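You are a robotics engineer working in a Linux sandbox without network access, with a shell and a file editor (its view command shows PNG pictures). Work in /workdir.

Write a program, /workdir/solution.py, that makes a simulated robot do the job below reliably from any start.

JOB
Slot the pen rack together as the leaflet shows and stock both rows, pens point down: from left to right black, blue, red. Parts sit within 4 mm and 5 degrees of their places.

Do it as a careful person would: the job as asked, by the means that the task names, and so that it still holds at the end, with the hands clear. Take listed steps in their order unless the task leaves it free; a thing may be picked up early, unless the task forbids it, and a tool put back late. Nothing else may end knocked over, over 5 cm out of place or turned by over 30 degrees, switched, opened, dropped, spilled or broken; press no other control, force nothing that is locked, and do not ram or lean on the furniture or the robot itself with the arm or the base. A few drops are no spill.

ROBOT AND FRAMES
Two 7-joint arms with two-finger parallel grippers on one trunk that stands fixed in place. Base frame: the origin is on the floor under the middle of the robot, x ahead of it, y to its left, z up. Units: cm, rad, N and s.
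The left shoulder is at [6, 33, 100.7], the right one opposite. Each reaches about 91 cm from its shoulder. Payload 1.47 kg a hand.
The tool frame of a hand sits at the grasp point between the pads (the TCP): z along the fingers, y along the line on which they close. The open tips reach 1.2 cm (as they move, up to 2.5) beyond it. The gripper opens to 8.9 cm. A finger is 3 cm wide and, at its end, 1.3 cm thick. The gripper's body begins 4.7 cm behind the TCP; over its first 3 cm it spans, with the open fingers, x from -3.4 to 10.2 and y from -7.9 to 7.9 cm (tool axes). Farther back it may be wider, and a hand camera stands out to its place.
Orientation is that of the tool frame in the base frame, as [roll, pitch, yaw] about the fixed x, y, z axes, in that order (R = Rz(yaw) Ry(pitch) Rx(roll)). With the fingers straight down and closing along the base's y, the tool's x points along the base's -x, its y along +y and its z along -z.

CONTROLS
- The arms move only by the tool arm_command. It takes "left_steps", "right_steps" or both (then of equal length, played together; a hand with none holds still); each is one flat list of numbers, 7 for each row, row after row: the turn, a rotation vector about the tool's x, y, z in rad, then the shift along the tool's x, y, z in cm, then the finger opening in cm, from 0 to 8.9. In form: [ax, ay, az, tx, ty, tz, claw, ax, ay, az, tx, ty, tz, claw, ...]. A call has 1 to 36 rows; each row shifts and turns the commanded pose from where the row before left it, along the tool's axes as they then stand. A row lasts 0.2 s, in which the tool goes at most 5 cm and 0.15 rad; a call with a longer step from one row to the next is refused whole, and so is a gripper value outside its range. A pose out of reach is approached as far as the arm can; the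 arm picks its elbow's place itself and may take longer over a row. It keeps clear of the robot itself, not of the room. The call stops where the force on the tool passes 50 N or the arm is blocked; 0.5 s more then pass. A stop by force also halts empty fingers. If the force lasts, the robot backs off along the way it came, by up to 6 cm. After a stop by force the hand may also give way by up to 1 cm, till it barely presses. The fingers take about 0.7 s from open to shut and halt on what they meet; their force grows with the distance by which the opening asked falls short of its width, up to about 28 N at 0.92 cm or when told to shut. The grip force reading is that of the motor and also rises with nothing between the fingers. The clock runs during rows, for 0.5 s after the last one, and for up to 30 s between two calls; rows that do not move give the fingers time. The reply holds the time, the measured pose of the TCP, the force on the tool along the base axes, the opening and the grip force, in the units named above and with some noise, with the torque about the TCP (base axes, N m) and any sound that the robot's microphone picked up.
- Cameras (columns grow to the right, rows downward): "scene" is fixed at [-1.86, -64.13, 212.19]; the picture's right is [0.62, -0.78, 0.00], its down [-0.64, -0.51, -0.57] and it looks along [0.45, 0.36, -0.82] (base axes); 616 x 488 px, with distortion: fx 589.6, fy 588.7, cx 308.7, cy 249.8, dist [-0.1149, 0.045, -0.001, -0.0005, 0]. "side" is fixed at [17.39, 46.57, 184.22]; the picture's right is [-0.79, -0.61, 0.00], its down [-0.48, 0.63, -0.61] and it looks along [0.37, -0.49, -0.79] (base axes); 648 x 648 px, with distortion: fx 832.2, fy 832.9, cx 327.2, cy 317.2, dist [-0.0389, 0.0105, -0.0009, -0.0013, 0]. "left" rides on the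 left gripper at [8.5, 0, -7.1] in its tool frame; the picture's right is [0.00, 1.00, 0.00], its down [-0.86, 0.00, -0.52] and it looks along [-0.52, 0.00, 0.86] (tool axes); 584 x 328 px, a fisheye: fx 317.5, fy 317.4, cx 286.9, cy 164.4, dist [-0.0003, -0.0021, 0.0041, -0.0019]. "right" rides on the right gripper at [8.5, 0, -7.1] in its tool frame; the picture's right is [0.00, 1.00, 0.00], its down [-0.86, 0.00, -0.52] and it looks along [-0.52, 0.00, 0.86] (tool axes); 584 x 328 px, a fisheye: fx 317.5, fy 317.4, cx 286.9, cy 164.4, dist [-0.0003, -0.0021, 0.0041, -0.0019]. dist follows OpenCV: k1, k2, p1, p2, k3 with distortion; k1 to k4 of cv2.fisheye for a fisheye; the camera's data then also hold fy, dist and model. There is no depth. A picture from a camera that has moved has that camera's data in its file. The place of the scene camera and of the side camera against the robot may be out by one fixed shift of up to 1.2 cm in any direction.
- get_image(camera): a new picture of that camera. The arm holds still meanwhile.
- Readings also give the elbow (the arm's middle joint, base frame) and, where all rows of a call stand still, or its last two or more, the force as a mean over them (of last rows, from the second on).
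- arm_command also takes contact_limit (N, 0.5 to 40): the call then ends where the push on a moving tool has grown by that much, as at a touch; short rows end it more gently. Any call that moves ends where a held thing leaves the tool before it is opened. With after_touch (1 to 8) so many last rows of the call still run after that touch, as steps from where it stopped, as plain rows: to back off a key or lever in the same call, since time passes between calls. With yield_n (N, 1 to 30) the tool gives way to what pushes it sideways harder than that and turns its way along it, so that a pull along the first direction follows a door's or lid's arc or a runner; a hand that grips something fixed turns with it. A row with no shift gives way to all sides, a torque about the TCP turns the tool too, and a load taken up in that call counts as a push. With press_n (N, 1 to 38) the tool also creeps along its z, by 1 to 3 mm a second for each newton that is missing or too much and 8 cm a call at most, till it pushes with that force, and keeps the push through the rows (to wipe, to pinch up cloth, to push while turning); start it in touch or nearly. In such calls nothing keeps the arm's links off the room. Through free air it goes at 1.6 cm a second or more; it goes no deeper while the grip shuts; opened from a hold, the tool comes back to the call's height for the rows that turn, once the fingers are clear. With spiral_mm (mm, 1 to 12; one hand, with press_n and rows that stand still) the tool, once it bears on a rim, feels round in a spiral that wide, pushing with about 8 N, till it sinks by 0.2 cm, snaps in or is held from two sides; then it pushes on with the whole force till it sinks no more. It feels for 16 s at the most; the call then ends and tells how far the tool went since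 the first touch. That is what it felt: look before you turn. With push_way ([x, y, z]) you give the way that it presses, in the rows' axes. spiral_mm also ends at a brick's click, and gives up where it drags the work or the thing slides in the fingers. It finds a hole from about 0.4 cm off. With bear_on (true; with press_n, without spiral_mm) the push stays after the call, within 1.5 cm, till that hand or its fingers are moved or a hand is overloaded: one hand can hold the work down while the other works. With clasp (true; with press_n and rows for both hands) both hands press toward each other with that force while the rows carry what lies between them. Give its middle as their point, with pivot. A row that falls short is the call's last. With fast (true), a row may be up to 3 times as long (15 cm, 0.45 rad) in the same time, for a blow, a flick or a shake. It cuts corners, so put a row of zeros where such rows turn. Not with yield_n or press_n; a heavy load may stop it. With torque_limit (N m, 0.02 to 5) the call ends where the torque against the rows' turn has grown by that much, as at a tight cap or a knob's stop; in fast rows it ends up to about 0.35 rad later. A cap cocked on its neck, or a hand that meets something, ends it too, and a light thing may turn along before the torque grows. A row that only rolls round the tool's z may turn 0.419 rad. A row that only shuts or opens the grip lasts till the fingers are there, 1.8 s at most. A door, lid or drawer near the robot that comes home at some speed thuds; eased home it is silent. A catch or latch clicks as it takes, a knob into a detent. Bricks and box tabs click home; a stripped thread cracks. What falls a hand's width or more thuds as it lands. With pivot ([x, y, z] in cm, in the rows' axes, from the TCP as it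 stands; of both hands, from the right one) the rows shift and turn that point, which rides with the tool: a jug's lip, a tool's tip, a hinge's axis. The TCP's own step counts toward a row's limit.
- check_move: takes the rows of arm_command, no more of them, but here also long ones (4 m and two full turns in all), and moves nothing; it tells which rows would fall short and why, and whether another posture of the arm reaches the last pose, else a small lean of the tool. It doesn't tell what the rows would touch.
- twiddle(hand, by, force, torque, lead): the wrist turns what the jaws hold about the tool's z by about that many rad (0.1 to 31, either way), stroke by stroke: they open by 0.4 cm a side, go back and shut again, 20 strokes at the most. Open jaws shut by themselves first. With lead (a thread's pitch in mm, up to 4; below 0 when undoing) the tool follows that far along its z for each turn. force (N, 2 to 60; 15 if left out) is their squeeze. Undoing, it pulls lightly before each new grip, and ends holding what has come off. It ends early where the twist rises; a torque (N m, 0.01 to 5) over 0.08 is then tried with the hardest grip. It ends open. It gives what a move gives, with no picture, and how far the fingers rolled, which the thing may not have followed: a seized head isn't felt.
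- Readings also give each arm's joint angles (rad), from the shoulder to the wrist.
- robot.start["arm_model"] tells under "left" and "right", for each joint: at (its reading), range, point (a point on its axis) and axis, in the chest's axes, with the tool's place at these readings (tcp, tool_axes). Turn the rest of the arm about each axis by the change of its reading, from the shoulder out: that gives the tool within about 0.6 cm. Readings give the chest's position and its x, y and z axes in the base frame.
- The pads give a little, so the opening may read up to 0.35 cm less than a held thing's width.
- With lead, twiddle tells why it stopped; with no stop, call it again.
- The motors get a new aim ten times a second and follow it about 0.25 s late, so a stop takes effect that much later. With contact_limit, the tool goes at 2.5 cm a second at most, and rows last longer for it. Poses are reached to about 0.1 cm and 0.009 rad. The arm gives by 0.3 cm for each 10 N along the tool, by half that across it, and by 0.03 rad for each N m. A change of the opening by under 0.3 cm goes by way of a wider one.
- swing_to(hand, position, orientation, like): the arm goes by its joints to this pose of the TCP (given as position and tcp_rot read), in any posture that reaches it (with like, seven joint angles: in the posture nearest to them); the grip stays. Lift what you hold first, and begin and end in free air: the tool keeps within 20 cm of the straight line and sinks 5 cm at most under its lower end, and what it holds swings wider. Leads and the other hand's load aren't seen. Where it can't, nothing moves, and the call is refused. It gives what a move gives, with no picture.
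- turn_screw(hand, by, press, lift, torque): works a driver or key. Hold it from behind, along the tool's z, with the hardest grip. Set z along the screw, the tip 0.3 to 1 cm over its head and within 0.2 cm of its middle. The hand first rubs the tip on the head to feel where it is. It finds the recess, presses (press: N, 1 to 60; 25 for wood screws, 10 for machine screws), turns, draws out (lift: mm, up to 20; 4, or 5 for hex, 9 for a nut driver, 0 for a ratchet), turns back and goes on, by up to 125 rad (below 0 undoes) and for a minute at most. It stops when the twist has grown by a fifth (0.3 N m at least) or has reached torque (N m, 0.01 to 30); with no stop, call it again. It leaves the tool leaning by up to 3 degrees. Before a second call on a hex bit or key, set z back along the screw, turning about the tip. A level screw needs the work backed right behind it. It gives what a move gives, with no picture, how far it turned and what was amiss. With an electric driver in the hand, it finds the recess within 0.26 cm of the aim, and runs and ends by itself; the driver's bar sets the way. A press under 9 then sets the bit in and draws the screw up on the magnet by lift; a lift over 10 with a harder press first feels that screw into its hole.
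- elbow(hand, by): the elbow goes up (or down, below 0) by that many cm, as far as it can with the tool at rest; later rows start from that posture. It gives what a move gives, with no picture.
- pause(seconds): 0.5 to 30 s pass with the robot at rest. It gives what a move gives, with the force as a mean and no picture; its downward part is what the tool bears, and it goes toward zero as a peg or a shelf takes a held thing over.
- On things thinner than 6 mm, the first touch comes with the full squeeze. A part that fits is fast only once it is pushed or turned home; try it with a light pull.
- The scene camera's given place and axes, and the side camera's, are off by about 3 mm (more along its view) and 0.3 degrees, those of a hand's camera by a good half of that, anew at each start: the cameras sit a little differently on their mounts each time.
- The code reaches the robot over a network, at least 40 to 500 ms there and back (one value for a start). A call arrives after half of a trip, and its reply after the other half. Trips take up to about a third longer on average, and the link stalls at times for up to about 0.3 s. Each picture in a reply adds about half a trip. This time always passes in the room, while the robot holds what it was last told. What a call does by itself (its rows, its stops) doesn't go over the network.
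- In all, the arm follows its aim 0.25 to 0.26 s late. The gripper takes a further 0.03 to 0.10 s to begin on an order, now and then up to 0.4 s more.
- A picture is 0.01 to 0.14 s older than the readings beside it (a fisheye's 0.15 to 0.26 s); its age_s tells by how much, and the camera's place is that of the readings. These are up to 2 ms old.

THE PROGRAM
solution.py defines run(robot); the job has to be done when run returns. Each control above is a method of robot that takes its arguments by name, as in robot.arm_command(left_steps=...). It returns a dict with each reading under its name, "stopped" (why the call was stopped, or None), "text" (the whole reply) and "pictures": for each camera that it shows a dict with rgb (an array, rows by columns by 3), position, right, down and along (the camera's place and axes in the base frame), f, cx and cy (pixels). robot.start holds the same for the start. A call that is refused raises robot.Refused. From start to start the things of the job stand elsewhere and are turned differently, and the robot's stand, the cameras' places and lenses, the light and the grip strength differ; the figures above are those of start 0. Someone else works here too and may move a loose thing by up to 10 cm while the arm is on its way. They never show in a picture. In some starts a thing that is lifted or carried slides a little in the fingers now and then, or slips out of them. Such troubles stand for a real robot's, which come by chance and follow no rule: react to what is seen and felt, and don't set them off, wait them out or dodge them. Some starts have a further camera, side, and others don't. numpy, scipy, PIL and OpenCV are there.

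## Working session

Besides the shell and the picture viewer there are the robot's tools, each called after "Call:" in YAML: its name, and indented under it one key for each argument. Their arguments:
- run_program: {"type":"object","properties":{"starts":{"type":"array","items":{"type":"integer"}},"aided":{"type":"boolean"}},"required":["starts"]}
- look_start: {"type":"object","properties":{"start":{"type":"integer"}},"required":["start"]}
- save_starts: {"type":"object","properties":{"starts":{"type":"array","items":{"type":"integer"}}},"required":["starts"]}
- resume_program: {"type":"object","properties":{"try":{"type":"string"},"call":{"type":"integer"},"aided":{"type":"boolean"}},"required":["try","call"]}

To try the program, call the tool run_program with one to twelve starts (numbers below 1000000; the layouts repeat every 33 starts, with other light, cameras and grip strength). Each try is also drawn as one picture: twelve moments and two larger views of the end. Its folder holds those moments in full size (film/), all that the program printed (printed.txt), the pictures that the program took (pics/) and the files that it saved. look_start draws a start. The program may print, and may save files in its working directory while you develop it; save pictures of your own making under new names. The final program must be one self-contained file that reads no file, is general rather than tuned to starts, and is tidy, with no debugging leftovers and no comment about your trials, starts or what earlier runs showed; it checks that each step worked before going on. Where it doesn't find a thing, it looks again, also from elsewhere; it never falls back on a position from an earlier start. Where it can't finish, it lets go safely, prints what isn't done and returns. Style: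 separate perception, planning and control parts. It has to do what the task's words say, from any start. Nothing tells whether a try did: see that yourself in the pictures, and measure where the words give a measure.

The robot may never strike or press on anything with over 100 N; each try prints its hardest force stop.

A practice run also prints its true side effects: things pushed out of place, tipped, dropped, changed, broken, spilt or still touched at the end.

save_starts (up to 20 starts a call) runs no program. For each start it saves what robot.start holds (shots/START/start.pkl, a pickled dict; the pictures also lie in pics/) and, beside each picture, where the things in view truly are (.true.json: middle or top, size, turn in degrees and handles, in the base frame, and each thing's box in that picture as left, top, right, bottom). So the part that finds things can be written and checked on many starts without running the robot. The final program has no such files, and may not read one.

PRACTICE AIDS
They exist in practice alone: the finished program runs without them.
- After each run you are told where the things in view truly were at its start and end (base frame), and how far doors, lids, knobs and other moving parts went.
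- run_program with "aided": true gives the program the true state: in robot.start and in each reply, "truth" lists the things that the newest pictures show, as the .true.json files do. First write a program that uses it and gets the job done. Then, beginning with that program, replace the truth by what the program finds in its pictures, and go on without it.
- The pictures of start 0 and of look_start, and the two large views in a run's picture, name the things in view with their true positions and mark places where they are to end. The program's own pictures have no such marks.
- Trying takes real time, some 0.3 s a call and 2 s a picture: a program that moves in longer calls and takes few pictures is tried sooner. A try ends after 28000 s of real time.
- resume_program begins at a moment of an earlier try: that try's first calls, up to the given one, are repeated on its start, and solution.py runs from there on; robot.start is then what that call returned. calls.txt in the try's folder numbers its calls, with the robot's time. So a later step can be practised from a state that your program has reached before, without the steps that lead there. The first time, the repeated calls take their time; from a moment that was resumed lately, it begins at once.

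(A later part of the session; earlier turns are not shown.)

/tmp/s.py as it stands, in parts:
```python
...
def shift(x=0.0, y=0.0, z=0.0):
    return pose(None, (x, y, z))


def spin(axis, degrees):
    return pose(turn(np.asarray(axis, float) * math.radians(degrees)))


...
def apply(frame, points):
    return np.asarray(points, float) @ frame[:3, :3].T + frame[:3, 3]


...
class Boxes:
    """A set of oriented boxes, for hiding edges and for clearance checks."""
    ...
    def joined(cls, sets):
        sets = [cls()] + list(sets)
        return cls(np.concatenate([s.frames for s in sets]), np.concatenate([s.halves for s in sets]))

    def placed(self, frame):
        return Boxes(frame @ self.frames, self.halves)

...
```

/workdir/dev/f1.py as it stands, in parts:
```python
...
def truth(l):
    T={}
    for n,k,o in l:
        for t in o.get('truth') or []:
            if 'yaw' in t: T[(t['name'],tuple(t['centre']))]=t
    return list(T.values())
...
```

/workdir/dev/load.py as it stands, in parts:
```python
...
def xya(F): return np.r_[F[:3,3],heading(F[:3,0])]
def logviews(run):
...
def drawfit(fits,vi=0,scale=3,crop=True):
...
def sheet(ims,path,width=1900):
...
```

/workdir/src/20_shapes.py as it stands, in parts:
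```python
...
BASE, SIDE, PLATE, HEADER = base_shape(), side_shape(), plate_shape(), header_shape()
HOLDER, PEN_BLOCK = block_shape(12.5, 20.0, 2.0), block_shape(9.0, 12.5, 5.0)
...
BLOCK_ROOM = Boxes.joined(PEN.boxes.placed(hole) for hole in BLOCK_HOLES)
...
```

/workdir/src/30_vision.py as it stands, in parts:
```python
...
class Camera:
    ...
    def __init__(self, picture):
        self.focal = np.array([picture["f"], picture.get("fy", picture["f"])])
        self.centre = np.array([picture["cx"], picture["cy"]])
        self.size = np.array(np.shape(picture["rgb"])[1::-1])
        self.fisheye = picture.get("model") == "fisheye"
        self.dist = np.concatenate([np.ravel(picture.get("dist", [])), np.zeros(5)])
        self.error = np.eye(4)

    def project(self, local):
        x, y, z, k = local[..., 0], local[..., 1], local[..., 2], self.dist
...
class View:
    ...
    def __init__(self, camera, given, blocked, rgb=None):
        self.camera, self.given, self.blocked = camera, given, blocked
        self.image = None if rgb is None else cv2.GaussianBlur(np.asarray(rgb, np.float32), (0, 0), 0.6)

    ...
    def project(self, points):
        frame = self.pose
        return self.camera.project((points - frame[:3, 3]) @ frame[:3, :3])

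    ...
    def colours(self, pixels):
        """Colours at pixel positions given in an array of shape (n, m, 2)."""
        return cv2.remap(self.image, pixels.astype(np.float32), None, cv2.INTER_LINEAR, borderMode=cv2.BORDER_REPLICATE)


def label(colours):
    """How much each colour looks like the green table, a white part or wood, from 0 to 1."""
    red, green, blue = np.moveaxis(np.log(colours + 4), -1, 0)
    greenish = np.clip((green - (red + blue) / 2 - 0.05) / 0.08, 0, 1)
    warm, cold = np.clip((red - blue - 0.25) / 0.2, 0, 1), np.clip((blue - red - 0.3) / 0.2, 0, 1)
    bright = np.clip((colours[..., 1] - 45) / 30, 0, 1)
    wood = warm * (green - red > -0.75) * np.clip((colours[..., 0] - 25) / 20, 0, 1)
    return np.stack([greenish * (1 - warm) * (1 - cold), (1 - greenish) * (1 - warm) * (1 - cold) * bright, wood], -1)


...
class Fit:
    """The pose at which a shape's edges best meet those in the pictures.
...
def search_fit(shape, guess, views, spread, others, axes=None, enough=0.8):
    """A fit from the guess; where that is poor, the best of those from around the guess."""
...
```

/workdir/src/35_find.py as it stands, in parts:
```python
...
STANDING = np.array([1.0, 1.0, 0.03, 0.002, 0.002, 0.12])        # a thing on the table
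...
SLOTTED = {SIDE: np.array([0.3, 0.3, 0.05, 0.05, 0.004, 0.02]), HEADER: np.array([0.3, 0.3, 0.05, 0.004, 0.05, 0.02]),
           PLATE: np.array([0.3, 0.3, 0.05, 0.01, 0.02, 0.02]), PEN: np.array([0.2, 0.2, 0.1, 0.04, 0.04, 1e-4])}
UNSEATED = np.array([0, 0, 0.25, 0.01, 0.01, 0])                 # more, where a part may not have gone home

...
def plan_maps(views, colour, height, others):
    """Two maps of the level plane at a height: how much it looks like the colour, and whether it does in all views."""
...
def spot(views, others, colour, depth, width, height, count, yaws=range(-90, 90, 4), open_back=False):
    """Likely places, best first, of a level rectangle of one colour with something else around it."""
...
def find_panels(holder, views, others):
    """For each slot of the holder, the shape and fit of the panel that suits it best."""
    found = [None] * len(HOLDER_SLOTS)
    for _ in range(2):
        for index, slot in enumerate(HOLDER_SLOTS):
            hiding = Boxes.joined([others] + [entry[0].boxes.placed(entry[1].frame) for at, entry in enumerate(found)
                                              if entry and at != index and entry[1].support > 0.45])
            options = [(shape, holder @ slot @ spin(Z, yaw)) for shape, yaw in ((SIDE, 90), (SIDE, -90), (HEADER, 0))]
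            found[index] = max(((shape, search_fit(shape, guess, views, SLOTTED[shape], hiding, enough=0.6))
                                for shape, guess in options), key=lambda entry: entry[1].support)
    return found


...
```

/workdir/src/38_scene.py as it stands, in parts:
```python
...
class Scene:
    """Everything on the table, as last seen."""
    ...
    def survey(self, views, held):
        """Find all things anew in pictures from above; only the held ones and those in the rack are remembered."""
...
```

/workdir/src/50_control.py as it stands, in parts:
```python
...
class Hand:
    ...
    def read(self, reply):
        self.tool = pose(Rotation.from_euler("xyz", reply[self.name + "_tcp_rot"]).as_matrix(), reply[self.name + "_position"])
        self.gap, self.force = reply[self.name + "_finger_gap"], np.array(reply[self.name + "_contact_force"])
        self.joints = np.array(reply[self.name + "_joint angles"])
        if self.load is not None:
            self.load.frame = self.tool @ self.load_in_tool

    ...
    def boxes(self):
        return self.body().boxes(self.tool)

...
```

```bash
cd /workdir && for f in build tail load f1 f2 study2; do echo "#### $f"; cat dev/$f.py; done; ls runs; ls v | head -50
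```

```text
#### build
"""build.py [exp.py] [--replay RUN CALL] [--final]"""
import sys,glob
a=sys.argv[1:]; src=''.join(open(f).read() for f in sorted(glob.glob('/workdir/src/*.py')))
if '--final' in a: open('/workdir/solution.py','w').write(src.rstrip()+'\n'); sys.exit()
rep=()
if '--replay' in a: i=a.index('--replay'); rep=(f'/workdir/runs/{a[i+1]}/log.pkl',int(a[i+2])); a=a[:i]+a[i+3:]
out='/workdir/solution.py'
if '--out' in a: i=a.index('--out'); out=a[i+1]; a=a[:i]+a[i+2:]
open(out,'w').write(src+''.join(open(f).read()+'\n' for f in a)+f'REPLAY={rep!r}\n'+open('/workdir/dev/tail.py').read())
#### tail
# ---------------------------------------------------------------- development harness
import pickle, time, sys, traceback, os
np.set_printoptions(precision=2, suppress=True, linewidth=170)
class EndOfLog(BaseException): pass
class Recorder:
    def __init__(s, robot, replay=None, upto=0):
        s.robot=robot; s.Refused=robot.Refused if robot else type('Refused',(Exception,),{})
        s.old=pickle.load(open(replay,'rb'))[:upto+1] if replay else []
        s.start=s.old[0][2] if s.old else robot.start
        s.log=[('start',{},s.start)]; s.time=0; s.truth=s.start.get('truth')
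    def __getattr__(s,n):
        def f(**k):
            i=len(s.log)
            if i<len(s.old):
                m,k0,o=s.old[i]
                if m!=n or k0.keys()!=k.keys(): raise EndOfLog(f'replay differs at {i}: {m} {list(k0)} vs {n} {list(k)}')
                if 'refused' in o: s.log.append((n,k,o)); raise s.Refused(o['refused'])
            else:
                if s.robot is None: raise EndOfLog('end')
                try: o=getattr(s.robot,n)(**k)
                except s.Refused as e:
                    s.log.append((n,k,{'refused':str(e)})); raise
            s.log.append((n,k,o)); s.time=o.get('time',s.time)
            if 'truth' in o: s.truth=o['truth']
            return o
        return f
REC=None
NOTES=None
def note(*a):
    print(f'[{len(REC.log)-1} {REC.time:.0f}s]',*a,file=NOTES or sys.stdout,flush=True)
def rpy(F): return np.r_[F[:3,3],Rotation.from_matrix(F[:3,:3]).as_euler('xyz',degrees=True)]
def tw(F): t=as_twist(F); return np.r_[t[:3],np.degrees(t[3:])]
def extra(o): return ' | '.join(l for l in o['text'].split('\n') if not l.startswith(('left_','right_','time','chest','left joints','right joints')))[:400]
_call=Hand.call
def call(self,control,**k):
    o=_call(self,control,**k); opts={a:b for a,b in k.items() if not a.endswith('_steps') and control=='arm_command'}
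    if opts or o.get('stopped') or extra(o) or VERBOSE: note(self.name[0],control[:5],opts,self.tool[:3,3],'F',self.force,'gap',self.gap,extra(o))
    return o
Hand.call=call
VERBOSE=False
_run=globals().get('main_run') or run
def run(robot,replay=REPLAY):
    global REC,NOTES
    if robot: NOTES=open('notes.txt','w')
    REC=Recorder(robot,*replay); t=time.process_time()
    try: _run(REC)
    except EndOfLog as e: print('ENDOFLOG',e)
    except Exception: traceback.print_exc(file=NOTES or sys.stdout); print(traceback.format_exc()[-300:])
    finally:
        note('cpu',round(time.process_time()-t))
        if robot: pickle.dump(REC.log,open('log.pkl','wb'))
#### load
import pickle,json,glob,sys,time
for f in sorted(glob.glob('/workdir/src/*.py')): exec(compile(open(f).read(),f,'exec'))
def note(*a):
    if globals().get('DEBUG'): print(*a)
def rpy(F): return np.r_[F[:3,3],Rotation.from_matrix(F[:3,:3]).as_euler('xyz',degrees=True)]
def tw(F): t=as_twist(F); return np.r_[t[:3],np.degrees(t[3:])]
np.set_printoptions(precision=2,suppress=True,linewidth=170)
SH={'left':np.array([6,33,100.7]),'right':np.array([6,-33,100.7])}
def toolof(o,h): return pose(Rotation.from_euler('xyz',o[h+'_tcp_rot']).as_matrix(),o[h+'_position'])
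def layout(n):
    T={}
    for f in glob.glob(f'/workdir/shots/{n}/pics/*.true.json'):
        for t in json.load(open(f))['things']:
            if 'yaw' in t: T[(t['name'],tuple(t['centre']))]=t
    g=lambda nm:sorted([t for t in T.values() if t['name']==nm],key=lambda t:t['centre'][0])
    F=lambda t,z,a:shift(t['centre'][0],t['centre'][1],z)@spin(Z,t['yaw']+a)
    L=dict(plates=[F(t,75.45,90) for t in g('hole plate')],header=F(g('header panel')[0],74.6,90),sides=[F(t,74.6,90) for t in g('side panel')],pens=[F(t,74.6,0) for t in g('click pen')])
    L['base']=[F(t,74,90) for t in g('pen rack base')]; L['block']=[F(t,74,90) for t in g('pen block')]
    return L,T
def xya(F): return np.r_[F[:3,3],heading(F[:3,0])]
def logviews(run):
    l=pickle.load(open(f'/workdir/runs/{run}/log.pkl','rb')); out=[];last=l[0][2]; st=last
    cams={c:Camera(p) for c,p in st['pictures'].items()}
    off={h:(toolof(st,h)@CAMERA)[:3,3]-st['pictures'][h]['position'] for h in SH}
    for i,(n,k,o) in enumerate(l):
        if 'time' in o: last=o
        if n=='get_image':
            for c,p in o['pictures'].items():
                v=View(cams[c],moved(camera_pose(p),off.get(c,0)),Boxes.joined(Body(SH[h],last[h+'_finger_gap']).boxes(toolof(last,h)) for h in SH),p['rgb']); v.name=c; v.read=last; v.truth=o.get('truth'); v.call=i; out.append(v)
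    return out,cams,l
def drawfit(fits,vi=0,scale=3,crop=True):
    v=fits[0].outlines[vi].view
    im=cv2.resize(np.clip(v.image[...,::-1],0,255).astype(np.uint8),None,fx=scale,fy=scale,interpolation=cv2.INTER_CUBIC); U=[]
    for f in fits:
        o=f.outlines[vi]; u=v.project(apply(f.frame,o.points)); U.append(u)
        for a,ok,m in zip(u,o.found,f.misses[vi]):
            cv2.circle(im,tuple(((a+.5)*scale-.5).round().astype(int)),1,(0,255,0) if ok and abs(m)<.9 else (0,0,255),-1)
    U=np.vstack(U)
    if crop and len(U):
        a=np.maximum((U.min(0)-12)*scale,0).astype(int); b=((U.max(0)+12)*scale).astype(int); im=im[a[1]:b[1],a[0]:b[0]]
    return im
def sheet(ims,path,width=1900):
    x=y=h=0; pos=[]
    for im in ims:
        if x+im.shape[1]>width and x: x=0;y+=h;h=0
        pos.append((x,y)); x+=im.shape[1]+4; h=max(h,im.shape[0]+4)
    out=np.zeros((y+h,max(p[0]+im.shape[1] for p,im in zip(pos,ims)),3),np.uint8)
    for (x,y),im in zip(pos,ims): out[y:y+im.shape[0],x:x+im.shape[1]]=im
    cv2.imwrite(path,out)
#### f1
exec(open('/workdir/dev/load.py').read())
import os
def truth(l):
    T={}
    for n,k,o in l:
        for t in o.get('truth') or []:
            if 'yaw' in t: T[(t['name'],tuple(t['centre']))]=t
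    return list(T.values())
if __name__=='__main__':
  ims=[]
  for r in ['009_start13','009_start24','009_start16']:
    V,c,l=logviews(r); V=V[:4]; T=truth(l)
    print(r,[(t['name'],t['centre'],t['yaw']) for t in T if t['name'] in('panel holder','pen block')])
    for shape in (HOLDER,PEN_BLOCK):
        depth,width,height=2*shape.boxes.halves[0]
        G=spot(V,'wood',depth,width,TABLE_Z+height,4)
        F=[Fit(shape,g,V,STANDING,reaches=(9,5,3,2)) for g in G]
        for g,f in zip(G,F): print('  ',xya(g),xya(f.frame),f.hits,f.counts,round(f.support,2))
        if shape is HOLDER: ims+=[drawfit([F[0]],i,2) for i in (0,2)]
    g,a,b=plan_maps(V,'wood',76); ims.append(cv2.resize(cv2.cvtColor(((a[::-1,::-1]+1)*127).astype(np.uint8),cv2.COLOR_GRAY2BGR),None,fx=2.5,fy=2.5))
  sheet(ims,'v/a.png',1700)
#### f2
__name__='x'
exec(open('/workdir/dev/f1.py').read())
runs=sys.argv[1:] or sorted(os.path.basename(p) for p in glob.glob('runs/009*'))
DEBUG=len(runs)<3
for r in runs:
    V,c,l=logviews(r); V=V[:4]; T=truth(l); t=time.process_time()
    try: S=Scene(); S.survey(V,[])
    except Exception as e: print(r,'FAIL',repr(e)); continue
    s=f'{r} cpu {time.process_time()-t:.1f} leaflet {xya(S.loose(LEAFLET)[0].frame)[[0,1,3]]} '
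    names={'base':'pen rack base','header':'header panel','pen':'click pen'}
    for th in S.things:
        if th.name=='leaflet': continue
        mid={'side panel':6.2,'header':6.25,'pen':7.1,'base':2.7,'panel holder':1,'pen block':2.5}.get(th.name,0)
        p=apply(th.frame,(0,0,mid)); C=[t for t in T if t['name']==names.get(th.name,th.name)]
        d=min([np.linalg.norm(p-t['centre']) for t in C],default=-1)
        s+=f" {th.name.split()[-1][:3]}{(th.colour or '')[:3]} {d:.2f}"
    print(s)
#### study2
exec(open('/workdir/dev/load.py').read())
B=pickle.load(open('v/bases.pkl','rb'))
def world(n,sides=True):
    L,T=layout(n)
    b=L['base'][0] if L['base'] else shift(61+5*round((B[n][0][0,3]-61)/5),2+5*round((B[n][0][1,3]-2)/5),74)
    hd=L['header']; holder=hd@shift(-4.8,0,-.6); c=np.mean([p[:3,3] for p in L['pens']],0)
    ob=[BASE.boxes.placed(b),HEADER.boxes.placed(hd),HOLDER.boxes.placed(holder),LEAFLET.boxes.placed(B[n][1]),Boxes.spanning((c[0]-5,c[0]+5,c[1]-6,c[1]+6,74,79))]+[PEN.boxes.placed(p) for p in L['pens']]
    ob+=[SIDE.boxes.placed(b@s) for s in SIDE_SEATS] if sides else [SIDE.boxes.placed(s) for s in L['sides']]
    return L,b,ob+[Boxes.spanning((40,120,-80,80,60,73.7))]
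def across(P,rolls=(0,),gap=5.0):
    out=[]
    for flip,y,tilt,roll in itertools.product((90,-90),(-3,-2,-1,0,1,2,3),range(-50,51,10),rolls):
        T=P@hand_pose((0,y,0),flip,tilt,roll)
        tips=apply(T,[(sx*1.5,sy*(gap/2+1.3),fingertip(gap)) for sx in(1,-1) for sy in(1,-1)])
        T=moved(T,Z*(74.25-tips[:,2].min()))
        c=apply(T,(0,0,fingertip(gap)-.8)); d=P[:3,3]+P[:3,1]*y-c; d[2]=0; T=moved(T,d)
        out.append((T,(flip,y,tilt,roll)))
    return out
if __name__=='__main__':
  for n in range(33):
    L,b,ob=world(n); s=f'{n:2d} base{b[:2,3]} '
    for k,P in enumerate(L['plates']):
        s+=f' | {xya(P)[[0,1,3]].round(0)} '
        for rolls in((0,),(-9,9)):
            best=None
            for h in SH:
                C=across(P,rolls); Ts=np.array([c[0] for c in C]); body=Body(SH[h],5.0)
                r,sp=body.assess(Ts,Boxes.joined(ob)); r2,sp2=body.assess(np.array([moved(T,3*Z) for T in Ts]),Boxes.joined(ob))
                ok=(r>.3)&(r2>.3)
                for i in np.flatnonzero(ok):
                    cost=abs(C[i][1][1])*8+abs(C[i][1][2])
                    if best is None or cost<best[0]: best=(cost,h[0],C[i][1][1:3])
            s+=' '+(str(best[1:]).replace(' ','') if best else '--')
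    print(s)
003_start7
004_start1
005_start1
006_start1
007_start1
007_start4
008_start1
008_start13
008_start20
009_start0
009_start10
009_start11
009_start13
009_start16
009_start2
009_start20
009_start24
009_start29
009_start31
009_start4
009_start6
010_start1
010_start13
010_start20
011_start1
a.png
b.png
bases.pkl
c.png
d.png
leaf0.png
mount1.pkl
parts0.png
scenes0.png
scenes1.png
scenes2.png
summ.txt
```

View /workdir/start0/pics/000_side.png

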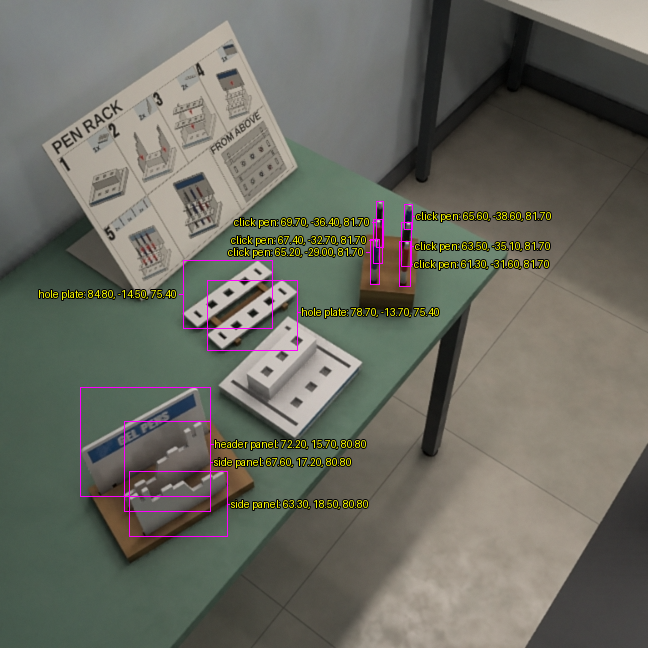

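```bash
cd /workdir && cat > dev/g1.py <<'E'
__name__='x'
exec(open('/workdir/dev/f1.py').read())
ims=[]
for r in sorted(os.path.basename(p) for p in glob.glob('runs/009*')):
    V,c,l=logviews(r); V=V[:4]; T=truth(l)
    b=[t for t in T if t['name']=='pen block'][0]; h=[t for t in T if t['name']=='panel holder'][0]
    B=shift(*b['centre'])@spin(Z,b['yaw']+90); H=shift(*h['centre'])@spin(Z,h['yaw']+90)
    s=r
    for v in V[2:]:
        for p in [(3.8,2,2.5),(-4.5,2,0)]:
            col=v.colours(v.project(apply(B,[p]))[None])[0,0]; s+=f' {col.round().astype(int)} {label(col)[2]:.1f}'
    col=V[0].colours(V[0].project(apply(H,[(-2.2,8,1)]))[None])[0,0]; s+=f' | {col.round().astype(int)} {label(col)[2]:.1f}'
    print(s)
    u=V[2].project(B[None,:3,3])[0].astype(int); ims.append(cv2.resize(V[2].image[max(0,u[1]-80):u[1]+60,max(0,u[0]-70):u[0]+70,::-1].astype(np.uint8),None,fx=2,fy=2))
sheet(ims,'v/a.png',1750)
E
python3 dev/g1.py
```

```text
009_start0 [101  75  48] 1.0 [76 57 40] 1.0 [98 73 52] 1.0 [106  86  66] 1.0 | [89 69 49] 1.0
009_start10 [106  76  49] 1.0 [97 70 49] 1.0 [73 19 15] 0.0 [41 38 32] 0.0 | [88 65 41] 1.0
009_start11 [104  78  50] 1.0 [81 58 34] 1.0 [162 158 155] 0.0 [84 70 51] 1.0 | [87 69 49] 1.0
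009_start13 [101  78  54] 1.0 [98 79 62] 1.0 [100  79  56] 1.0 [84 73 54] 0.8 | [62 49 34] 1.0
009_start16 [91 70 46] 1.0 [66 47 31] 1.0 [96 74 53] 1.0 [20 20 15] 0.0 | [110  90  67] 1.0
009_start2 [104  85  62] 1.0 [76 69 51] 0.6 [87 63 43] 1.0 [93 69 45] 1.0 | [97 73 48] 1.0
009_start20 [98 78 55] 1.0 [91 73 54] 1.0 [98 75 54] 1.0 [26 27 28] 0.0 | [61 48 33] 1.0
009_start24 [128 114 101] 0.0 [75 80 70] 0.0 [111  88  74] 0.7 [32 34 35] 0.0 | [87 68 46] 1.0
009_start29 [92 96 89] 0.0 [72 65 47] 0.8 [188 188 182] 0.0 [123 105  79] 0.9 | [78 63 41] 1.0
009_start31 [99 71 44] 1.0 [119  90  64] 1.0 [56 42 27] 1.0 [14 12  9] 0.0 | [75 57 36] 1.0
009_start4 [113  84  59] 1.0 [92 90 77] 0.0 [106  80  59] 1.0 [27 29 29] 0.0 | [74 54 33] 1.0
009_start6 [85 76 66] 0.0 [62 68 56] 0.0 [99 74 51] 1.0 [48 42 36] 0.2 | [84 64 41] 1.0
```

View /workdir/v/a.png

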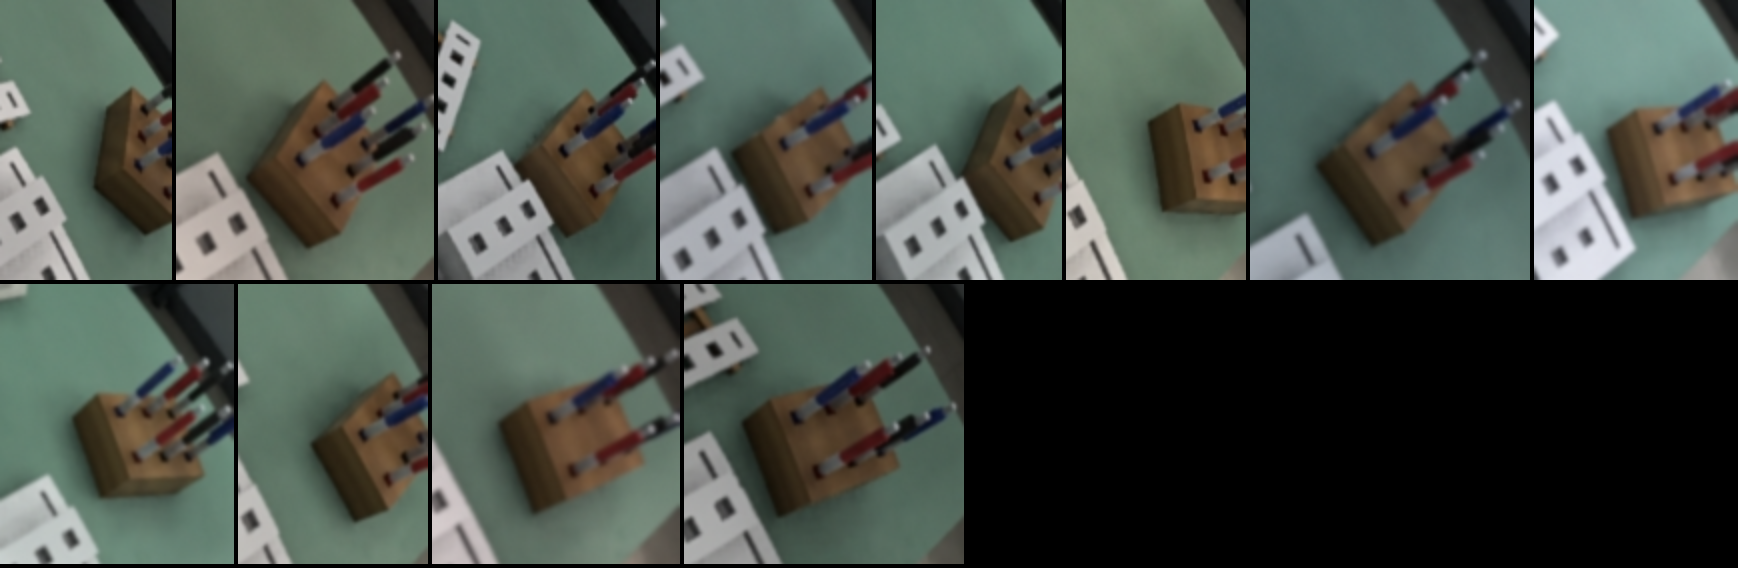

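```bash
cd /workdir && python3 dev/f2.py 009_start24; cat > dev/g2.py <<'E'
__name__='x'
exec(open('/workdir/dev/f1.py').read())
r='009_start24'
V,c,l=logviews(r); V=V[:4]; T=truth(l)
b=[t for t in T if t['name']=='pen block'][0]; print(b)
S=Scene()
try: S.survey(V,[])
except Exception as e: print(e)
G=spot(V,S.boxes(),'wood',9,12.5,79,3)
F=[Fit(PEN_BLOCK,g,V,STANDING,Boxes.joined([S.boxes(),BLOCK_ROOM.placed(g)]),reaches=(8,4,2.5,2)) for g in G]
for g,f in zip(G,F): print(xya(g),xya(f.frame),f.hits,f.counts)
ims=[drawfit([F[0]],i,3) for i in range(4)]
a,b=plan_maps(V,'wood',79,S.boxes()); ims+=[cv2.resize(cv2.cvtColor(((x[::-1,::-1]+1)*127).astype(np.uint8),cv2.COLOR_GRAY2BGR),None,fx=3,fy=3) for x in (a,b)]
sheet(ims,'v/a.png',1700)
E
python3 dev/g2.py
```

```text
stand base (array([66.1 , -3.03, 74.01,  0.04, -0.16, -0.08]), array([304, 281, 327, 286]), array([331, 284, 360, 301]), np.float64(0.94))
stand panel holder (array([68.87, 24.97, 73.99, -0.03, -0.03, 37.98]), array([29, 62, 22, 66]), array([ 88,  95, 101,  80]), np.float64(0.49))
slot side panel [ 65.34  22.35  74.65  -0.8   -0.06 127.6 ] [92 53 39 35] [95 57 43 41] 0.91
slot side panel [ 68.85  24.81  74.64  -0.5    0.01 -52.6 ] [46 38 62 62] [ 52  54 101  82] 0.71
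slot header [72.45 27.72 74.67 -0.18  3.01 37.82] [77 24 83 41] [113  25  92  43] 0.81
stand pen block (array([ 62.9 , -22.04,  74.  ,  -0.  ,  -0.03, -16.3 ]), array([19,  0, 26,  0]), array([74, 78, 68, 14]), np.float64(0.19))
009_start24 FAIL Trouble('the pen block is not to be seen')
{'name': 'pen block', 'centre': [62.6, -22.0, 76.5], 'size': [12.5, 9.0, 5.0], 'yaw': -109.0, 'tilt': 0, 'foot_top_z': [74.0, 79.0]}
the pen block is not to be seen
[ 63.  -21.5  74.  -18. ] [ 62.9  -22.04  74.   -16.3 ] [19  0 26  0] [74 78 68 14]
[ 63.5 -18.5  74.  -14. ] [ 63.53 -19.6   74.   -16.03] [10  2 11  0] [77 76 78 18]
[66.  26.5 74.  34. ] [65.55 26.65 74.   38.12] [ 5  0 17  0] [57 55 66 31]
```

View /workdir/v/a.png

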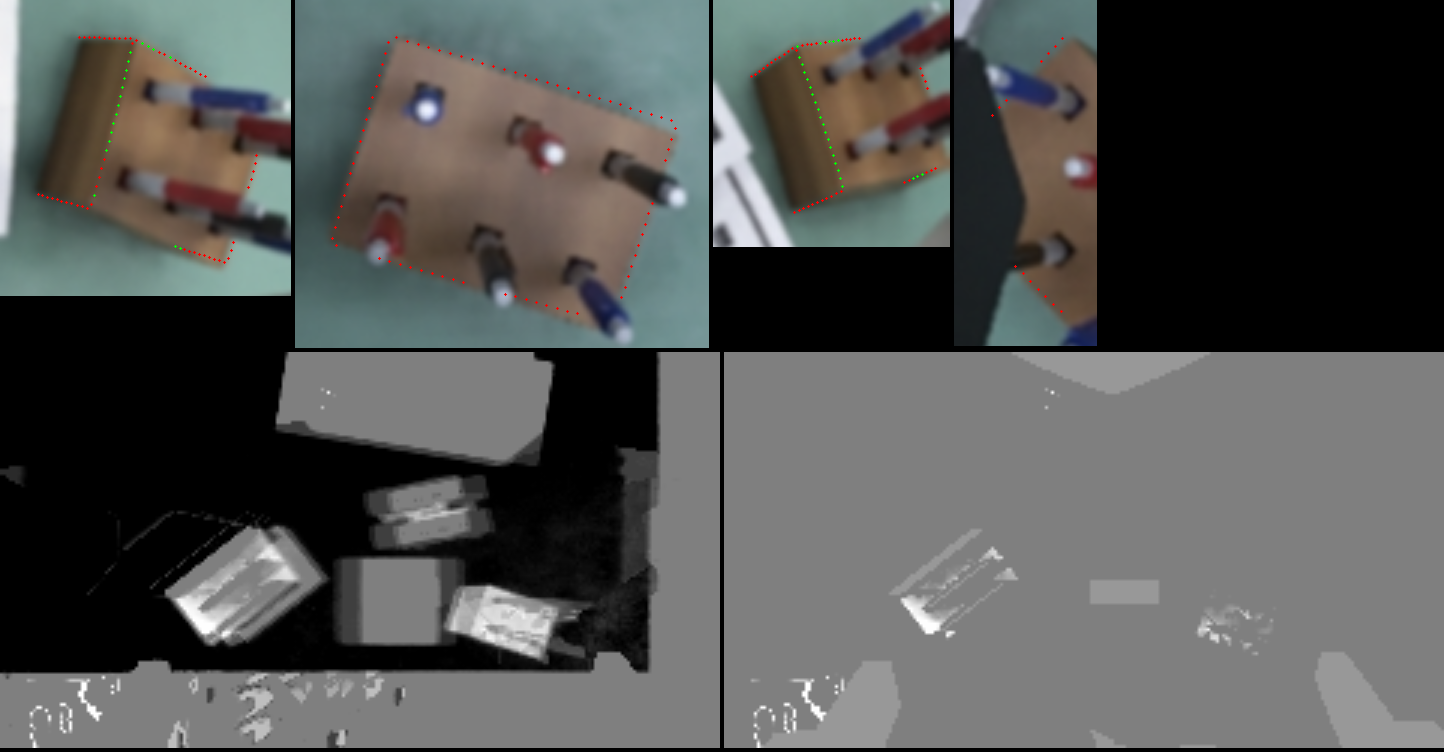

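```bash
cd /workdir && python3 - <<'E'
import re
p='src/30_vision.py'; s=open(p).read()
s=s.replace('''        self.error = np.eye(4)

    def project(self, local):''','''        self.error, self.gains = np.eye(4), None

    def develop(self, rgb):
        """A picture smoothed and freed of the colour cast that the brightest things had in the first one."""
        image = cv2.GaussianBlur(np.asarray(rgb, np.float32), (0, 0), 0.6)
        if self.gains is None:
            darkest = image.min(2)
            white = image[darkest >= np.percentile(darkest, 98)].mean(0)
            self.gains = (white.mean() / white).astype(np.float32)
        return image * self.gains

    def project(self, local):''')
s=s.replace("None if rgb is None else cv2.GaussianBlur(np.asarray(rgb, np.float32), (0, 0), 0.6)","None if rgb is None else camera.develop(rgb)")
s=s.replace("    wood = warm * (green - red > -0.75) * np.clip((colours[..., 0] - 25) / 20, 0, 1)\n","    brown = np.clip((red - green - 0.04) / 0.08, 0, 1) * (red - green < 0.75) * (red - blue > 0.12)\n    wood = np.maximum(warm, brown) * (red - green < 0.75) * np.clip((colours[..., 0] - 25) / 20, 0, 1)\n")
s=s.replace("* (red - green < 0.75) * (red - blue > 0.12)","* (red - blue > 0.12)")
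open(p,'w').write(s)
p='src/35_find.py'; s=open(p).read()
s=s.replace('''            options = [(shape, holder @ slot @ spin(Z, yaw)) for shape, yaw in ((SIDE, 90), (SIDE, -90), (HEADER, 0))]
            found[index] = max(((shape, search_fit(shape, guess, views, SLOTTED[shape], hiding, enough=0.6))
                                for shape, guess in options), key=lambda entry: entry[1].support)
    return found
''','''            options = [(shape, holder @ slot @ spin(Z, yaw)) for shape, yaw in ((SIDE, 90), (SIDE, -90), (HEADER, 0))]
            found[index] = max(((shape, Fit(shape, guess, views, SLOTTED[shape], hiding, start=lean * LEANING[shape]))
                                for shape, guess in options for lean in (-0.05, 0.0, 0.05)), key=lambda entry: entry[1].support)
    return found
''')
s=s.replace("UNSEATED =","LEANING = {SIDE: np.eye(6)[3], HEADER: np.eye(6)[4]}             # the turn by which a panel leans in its slot\nUNSEATED =")
open(p,'w').write(s)
E
python3 dev/f2.py
```

```text
009_start0 cpu 19.1 leaflet [ 96.5 -26.5   0. ]  bas 0.12 hol 0.11 pan 0.10 pan 0.21 hea 0.09 blo 0.11 penred 0.09 penbla 0.13 penblu 0.28 penblu 0.28 penred 0.10 penbla 0.07 pla 0.09 pla 0.11
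009_start10 cpu 19.1 leaflet [96.5 -9.   0. ]  bas 0.07 hol 0.06 pan 0.03 pan 0.46 hea 0.10 blo 0.07 penred 0.22 penbla 0.25 penblu 0.15 penblu 0.14 penred 0.23 penbla 0.29 pla 0.08 pla 0.10
009_start11 cpu 17.8 leaflet [ 97.5  -17.93  -2.  ]  bas 0.08 hol 0.04 pan 0.06 pan 0.32 hea 0.10 blo 0.10 penred 0.16 penbla 0.12 penblu 0.26 penblu 0.23 penbla 0.27 penbla 0.19 pla 0.17 pla 0.21
009_start13 cpu 17.0 leaflet [87.  -8.5  0. ]  bas 0.06 hol 0.08 pan 0.11 pan 0.14 hea 0.03 blo 0.07 penred 0.23 penbla 0.18 penblu 0.14 penblu 0.09 penred 0.26 pen 0.27 pla 0.12 pla 0.09
009_start16 cpu 16.6 leaflet [92.5  -8.93 -2.  ]  bas 0.16 hol 0.11 pan 0.27 pan 0.10 hea 0.11 blo 0.16 penred 0.12 penbla 0.28 penblu 0.47 penblu 0.19 penred 0.11 penbla 0.16 pla 0.14 pla 0.16
009_start2 cpu 16.5 leaflet [ 86.   -12.07   2.  ]  bas 0.22 hol 0.18 pan 0.41 pan 0.25 hea 0.14 blo 0.14 penred 0.31 penbla 0.30 penblu 0.31 penblu 0.46 penred 0.13 penbla 0.31 pla 0.18 pla 0.11
009_start20 cpu 19.9 leaflet [91.51  0.79  6.  ]  bas 0.24 hol 0.09 pan 0.19 pan 0.19 hea 0.24 blo 0.12 penred 0.24 penbla 0.25 penblu 0.39 penblu 0.24 penred 0.31 penbla 0.34 pla 0.19 pla 0.15
009_start24 cpu 17.1 leaflet [94.52 -4.72 -8.  ]  bas 0.10 hol 0.17 pan 0.18 pan 0.25 hea 0.23 blo 0.10 penred 0.27 penbla 0.14 penblu 0.07 penblu 0.15 penred 0.21 penbla 0.24 pla 0.18 pla 0.16
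009_start29 cpu 17.9 leaflet [94.   -5.86 -4.  ]  bas 0.05 hol 0.10 pan 0.08 pan 0.06 hea 0.16 blo 0.06 penred 0.28 penbla 0.12 penblu 0.11 penblu 0.14 penred 0.19 penbla 0.21 pla 0.15 pla 0.14
009_start31 cpu 17.0 leaflet [ 89.01 -11.71   6.  ]  bas 0.02 hol 0.06 pan 0.08 pan 0.16 hea 0.08 blo 0.07 penred 0.15 penbla 0.14 penblu 0.19 penblu 0.14 penred 0.16 penbla 0.06 pla 0.12 pla 0.10
009_start4 cpu 16.1 leaflet [ 96.   -12.14   4.  ]  bas 0.26 hol 0.14 pan 0.16 pan 0.19 hea 0.16 blo 0.23 penred 0.28 penbla 0.24 penblu 0.35 penblu 0.33 penred 0.29 penbla 0.40 pla 0.31 pla 0.28
009_start6 cpu 18.5 leaflet [96.   -1.36 -4.  ]  bas 0.16 hol 0.18 pan 0.23 pan 0.31 hea 0.21 blo 0.11 penred 0.15 penbla 0.30 penblu 0.19 penblu 0.21 penred 0.24 penbla 0.43 pla 0.21 pla 0.23
```

```bash
cd /workdir && python3 dev/build.py
```

```text
(no output)
```

Call:
run_program:
  starts: [13,1,2]
  aided: true

```text
start 13: the program ran to its end; ended at 81 s after 34 calls; force stops 0; side effects: none; picture: runs/012_start13/film.png
truly, at the start (base frame, cm): side panel middle [56.5, 24.1, 80.8], turned -14.0 degrees; hole plate middle [76.0, -7.0, 75.4], turned -88.0 degrees; side panel middle [60.9, 23.0, 80.8], turned 166.0 degrees; hole plate middle [82.2, -6.7, 75.4], turned -88.0 degrees; header panel middle [65.6, 21.8, 80.8], turned -104.0 degrees; click pen middle [60.6, -17.1, 81.7], turned -88.0 degrees; click pen middle [60.8, -21.2, 81.7], turned -18.0 degrees; click pen middle [60.9, -25.3, 81.7], turned 52.0 degrees; click pen middle [65.3, -16.7, 81.7], turned 122.0 degrees; click pen middle [65.4, -21.1, 81.7], turned -168.0 degrees; click pen middle [65.6, -25.4, 81.7], turned -98.0 degrees; arm sleeve pack middle [33.0, 65.0, 97.6];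 arm sleeve pack middle [17.0, 65.0, 98.1], turned -1.0 degrees; date bag middle [31.0, 65.6, 65.4], turned 3.0 degrees; pen block middle [63.1, -21.1, 76.5], turned -88.0 degrees; pen rack base middle [61.0, -3.0, 76.7], turned -90.0 degrees
truly, at the end (base frame, cm): side panel middle [56.5, 24.1, 80.8], turned -14.0 degrees; hole plate middle [76.0, -7.0, 75.4], turned -88.0 degrees; side panel middle [60.9, 23.0, 80.8], turned 166.0 degrees; hole plate middle [82.2, -6.7, 75.4], turned -88.0 degrees; header panel middle [65.6, 21.8, 80.8], turned -104.0 degrees; click pen middle [60.6, -17.1, 81.7], turned -88.0 degrees; click pen middle [60.8, -21.2, 81.7], turned -18.0 degrees; click pen middle [60.9, -25.3, 81.7], turned 52.0 degrees; click pen middle [65.3, -16.7, 81.7], turned 122.0 degrees; click pen middle [65.4, -21.1, 81.7], turned -168.0 degrees; click pen middle [65.6, -25.4, 81.7], turned -98.0 degrees; pen block middle [63.1, -21.1, 76.5], turned -88.0 degrees; panel holder middle [60.9, 23.0, 75.0], turned -104.0 degrees; plate rest middle [79.1, -6.9, 74.6], turned -88.0 degrees; pen rack base middle [61.0, -3.0, 76.7], turned -90.0 degrees; leaflet middle [96.5, -8.2, 87.3], turned -90.0 degrees
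^^^^^^^^^^^^^^^^^^^^^^^^^^^^^^^^^^^^^^^^
  File "solution.py", line 792, in survey
    holder = self.find_stand(HOLDER, HOLDER_ROOM, views)
  File "solution.py", line 813, in find_stand
    raise Trouble(f"the {NAMES[shape]} is not to be seen")
<run_path>.Trouble: the panel holder is not to be seen

start 1: the program ran to its end; ended at 120 s after 37 calls; force stops 0; side effects: none; picture: runs/012_start1/film.png
truly, at the start (base frame, cm): side panel middle [57.1, 26.6, 80.8], turned 0.0 degrees; hole plate middle [72.9, -3.1, 75.4], turned -94.0 degrees; side panel middle [61.6, 26.6, 80.8], turned -180.0 degrees; hole plate middle [79.1, -3.5, 75.4], turned -94.0 degrees; header panel middle [66.5, 26.6, 80.8], turned -90.0 degrees; click pen middle [57.8, -13.7, 81.7], turned -115.0 degrees; click pen middle [56.2, -17.5, 81.7], turned -45.0 degrees; click pen middle [54.5, -21.1, 81.7], turned 25.0 degrees; click pen middle [62.2, -15.5, 81.7], turned 95.0 degrees; click pen middle [60.3, -19.4, 81.7], turned 165.0 degrees; click pen middle [58.6, -23.3, 81.7], turned -125.0 degrees; panel holder middle [61.6, 26.6, 75.0], turned -90.0 degrees; pen rack base middle [61.0, 2.0, 76.7], turned -90.0 degrees
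truly, at the end (base frame, cm): side panel middle [57.1, 26.6, 80.8], turned 0.0 degrees; hole plate middle [72.9, -3.1, 75.4], turned -94.0 degrees; side panel middle [61.6, 26.6, 80.8], turned -180.0 degrees; hole plate middle [79.1, -3.5, 75.4], turned -94.0 degrees; header panel middle [66.5, 26.6, 80.8], turned -90.0 degrees; click pen middle [57.8, -13.7, 81.7], turned -115.0 degrees; click pen middle [56.2, -17.5, 81.7], turned -45.0 degrees; click pen middle [54.5, -21.1, 81.7], turned 25.0 degrees; click pen middle [62.2, -15.5, 81.7], turned 95.0 degrees; click pen middle [60.3, -19.4, 81.7], turned 165.0 degrees; click pen middle [58.6, -23.3, 81.7], turned -125.0 degrees; panel holder middle [61.6, 26.6, 75.0], turned -90.0 degrees; pen rack base middle [61.0, 2.0, 76.7], turned -90.0 degrees; pen block middle [58.3, -18.4, 76.5], turned -115.0 degrees; plate rest middle [76.0, -3.3, 74.6], turned -94.0 degrees
~~~~~~~~~~~^^^^^^^^^^^^^
  File "solution.py", line 1311, in remeasure
    self.scene.measure(part, views)
    ~~~~~~~~~~~~~~~~~~^^^^^^^^^^^^^
  File "solution.py", line 838, in measure
    raise Trouble(f"the {thing.name} is not where it was")
<run_path>.Trouble: the side panel is not where it was

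start 2: the program ran to its end; ended at 110 s after 39 calls; force stops 0; side effects: none; picture: runs/012_start2/film.png
truly, at the start (base frame, cm): side panel middle [65.6, 23.8, 80.8], turned -2.0 degrees; hole plate middle [74.5, -0.9, 75.4], turned -96.0 degrees; side panel middle [70.1, 23.6, 80.8], turned 178.0 degrees; hole plate middle [80.6, -1.5, 75.4], turned -96.0 degrees; header panel middle [74.9, 23.4, 80.8], turned -92.0 degrees; click pen middle [58.0, -19.0, 81.7], turned -118.0 degrees; click pen middle [56.2, -22.7, 81.7], turned -48.0 degrees; click pen middle [54.2, -26.3, 81.7], turned 22.0 degrees; click pen middle [62.3, -21.1, 81.7], turned 92.0 degrees; click pen middle [60.2, -24.9, 81.7], turned 162.0 degrees; click pen middle [58.3, -28.7, 81.7], turned -128.0 degrees; panel holder middle [70.1, 23.6, 75.0], turned -92.0 degrees; pen rack base middle [61.0, 2.0, 76.7], turned -90.0 degrees
truly, at the end (base frame, cm): side panel middle [65.6, 23.8, 80.8], turned -2.0 degrees; hole plate middle [74.5, -0.9, 75.4], turned -96.0 degrees; side panel middle [70.1, 23.6, 80.8], turned 178.0 degrees; hole plate middle [80.6, -1.5, 75.4], turned -96.0 degrees; header panel middle [74.9, 23.4, 80.8], turned -92.0 degrees; click pen middle [58.0, -19.0, 81.7], turned -118.0 degrees; click pen middle [56.2, -22.7, 81.7], turned -48.0 degrees; click pen middle [54.2, -26.3, 81.7], turned 22.0 degrees; click pen middle [62.3, -21.1, 81.7], turned 92.0 degrees; click pen middle [60.2, -24.9, 81.7], turned 162.0 degrees; click pen middle [58.3, -28.7, 81.7], turned -128.0 degrees; panel holder middle [70.1, 23.6, 75.0], turned -92.0 degrees; pen rack base middle [61.0, 2.0, 76.7], turned -90.0 degrees; plate rest middle [77.6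, -1.2, 74.6], turned -96.0 degrees; pen block middle [58.2, -23.8, 76.5], turned -118.0 degrees
^^^^^^^^^^^^^^^^^^^^^^^^
  File "solution.py", line 1311, in remeasure
    self.scene.measure(part, views)
    ~~~~~~~~~~~~~~~~~~^^^^^^^^^^^^^
  File "solution.py", line 838, in measure
    raise Trouble(f"the {thing.name} is not where it was")
<run_path>.Trouble: the side panel is not where it was
```

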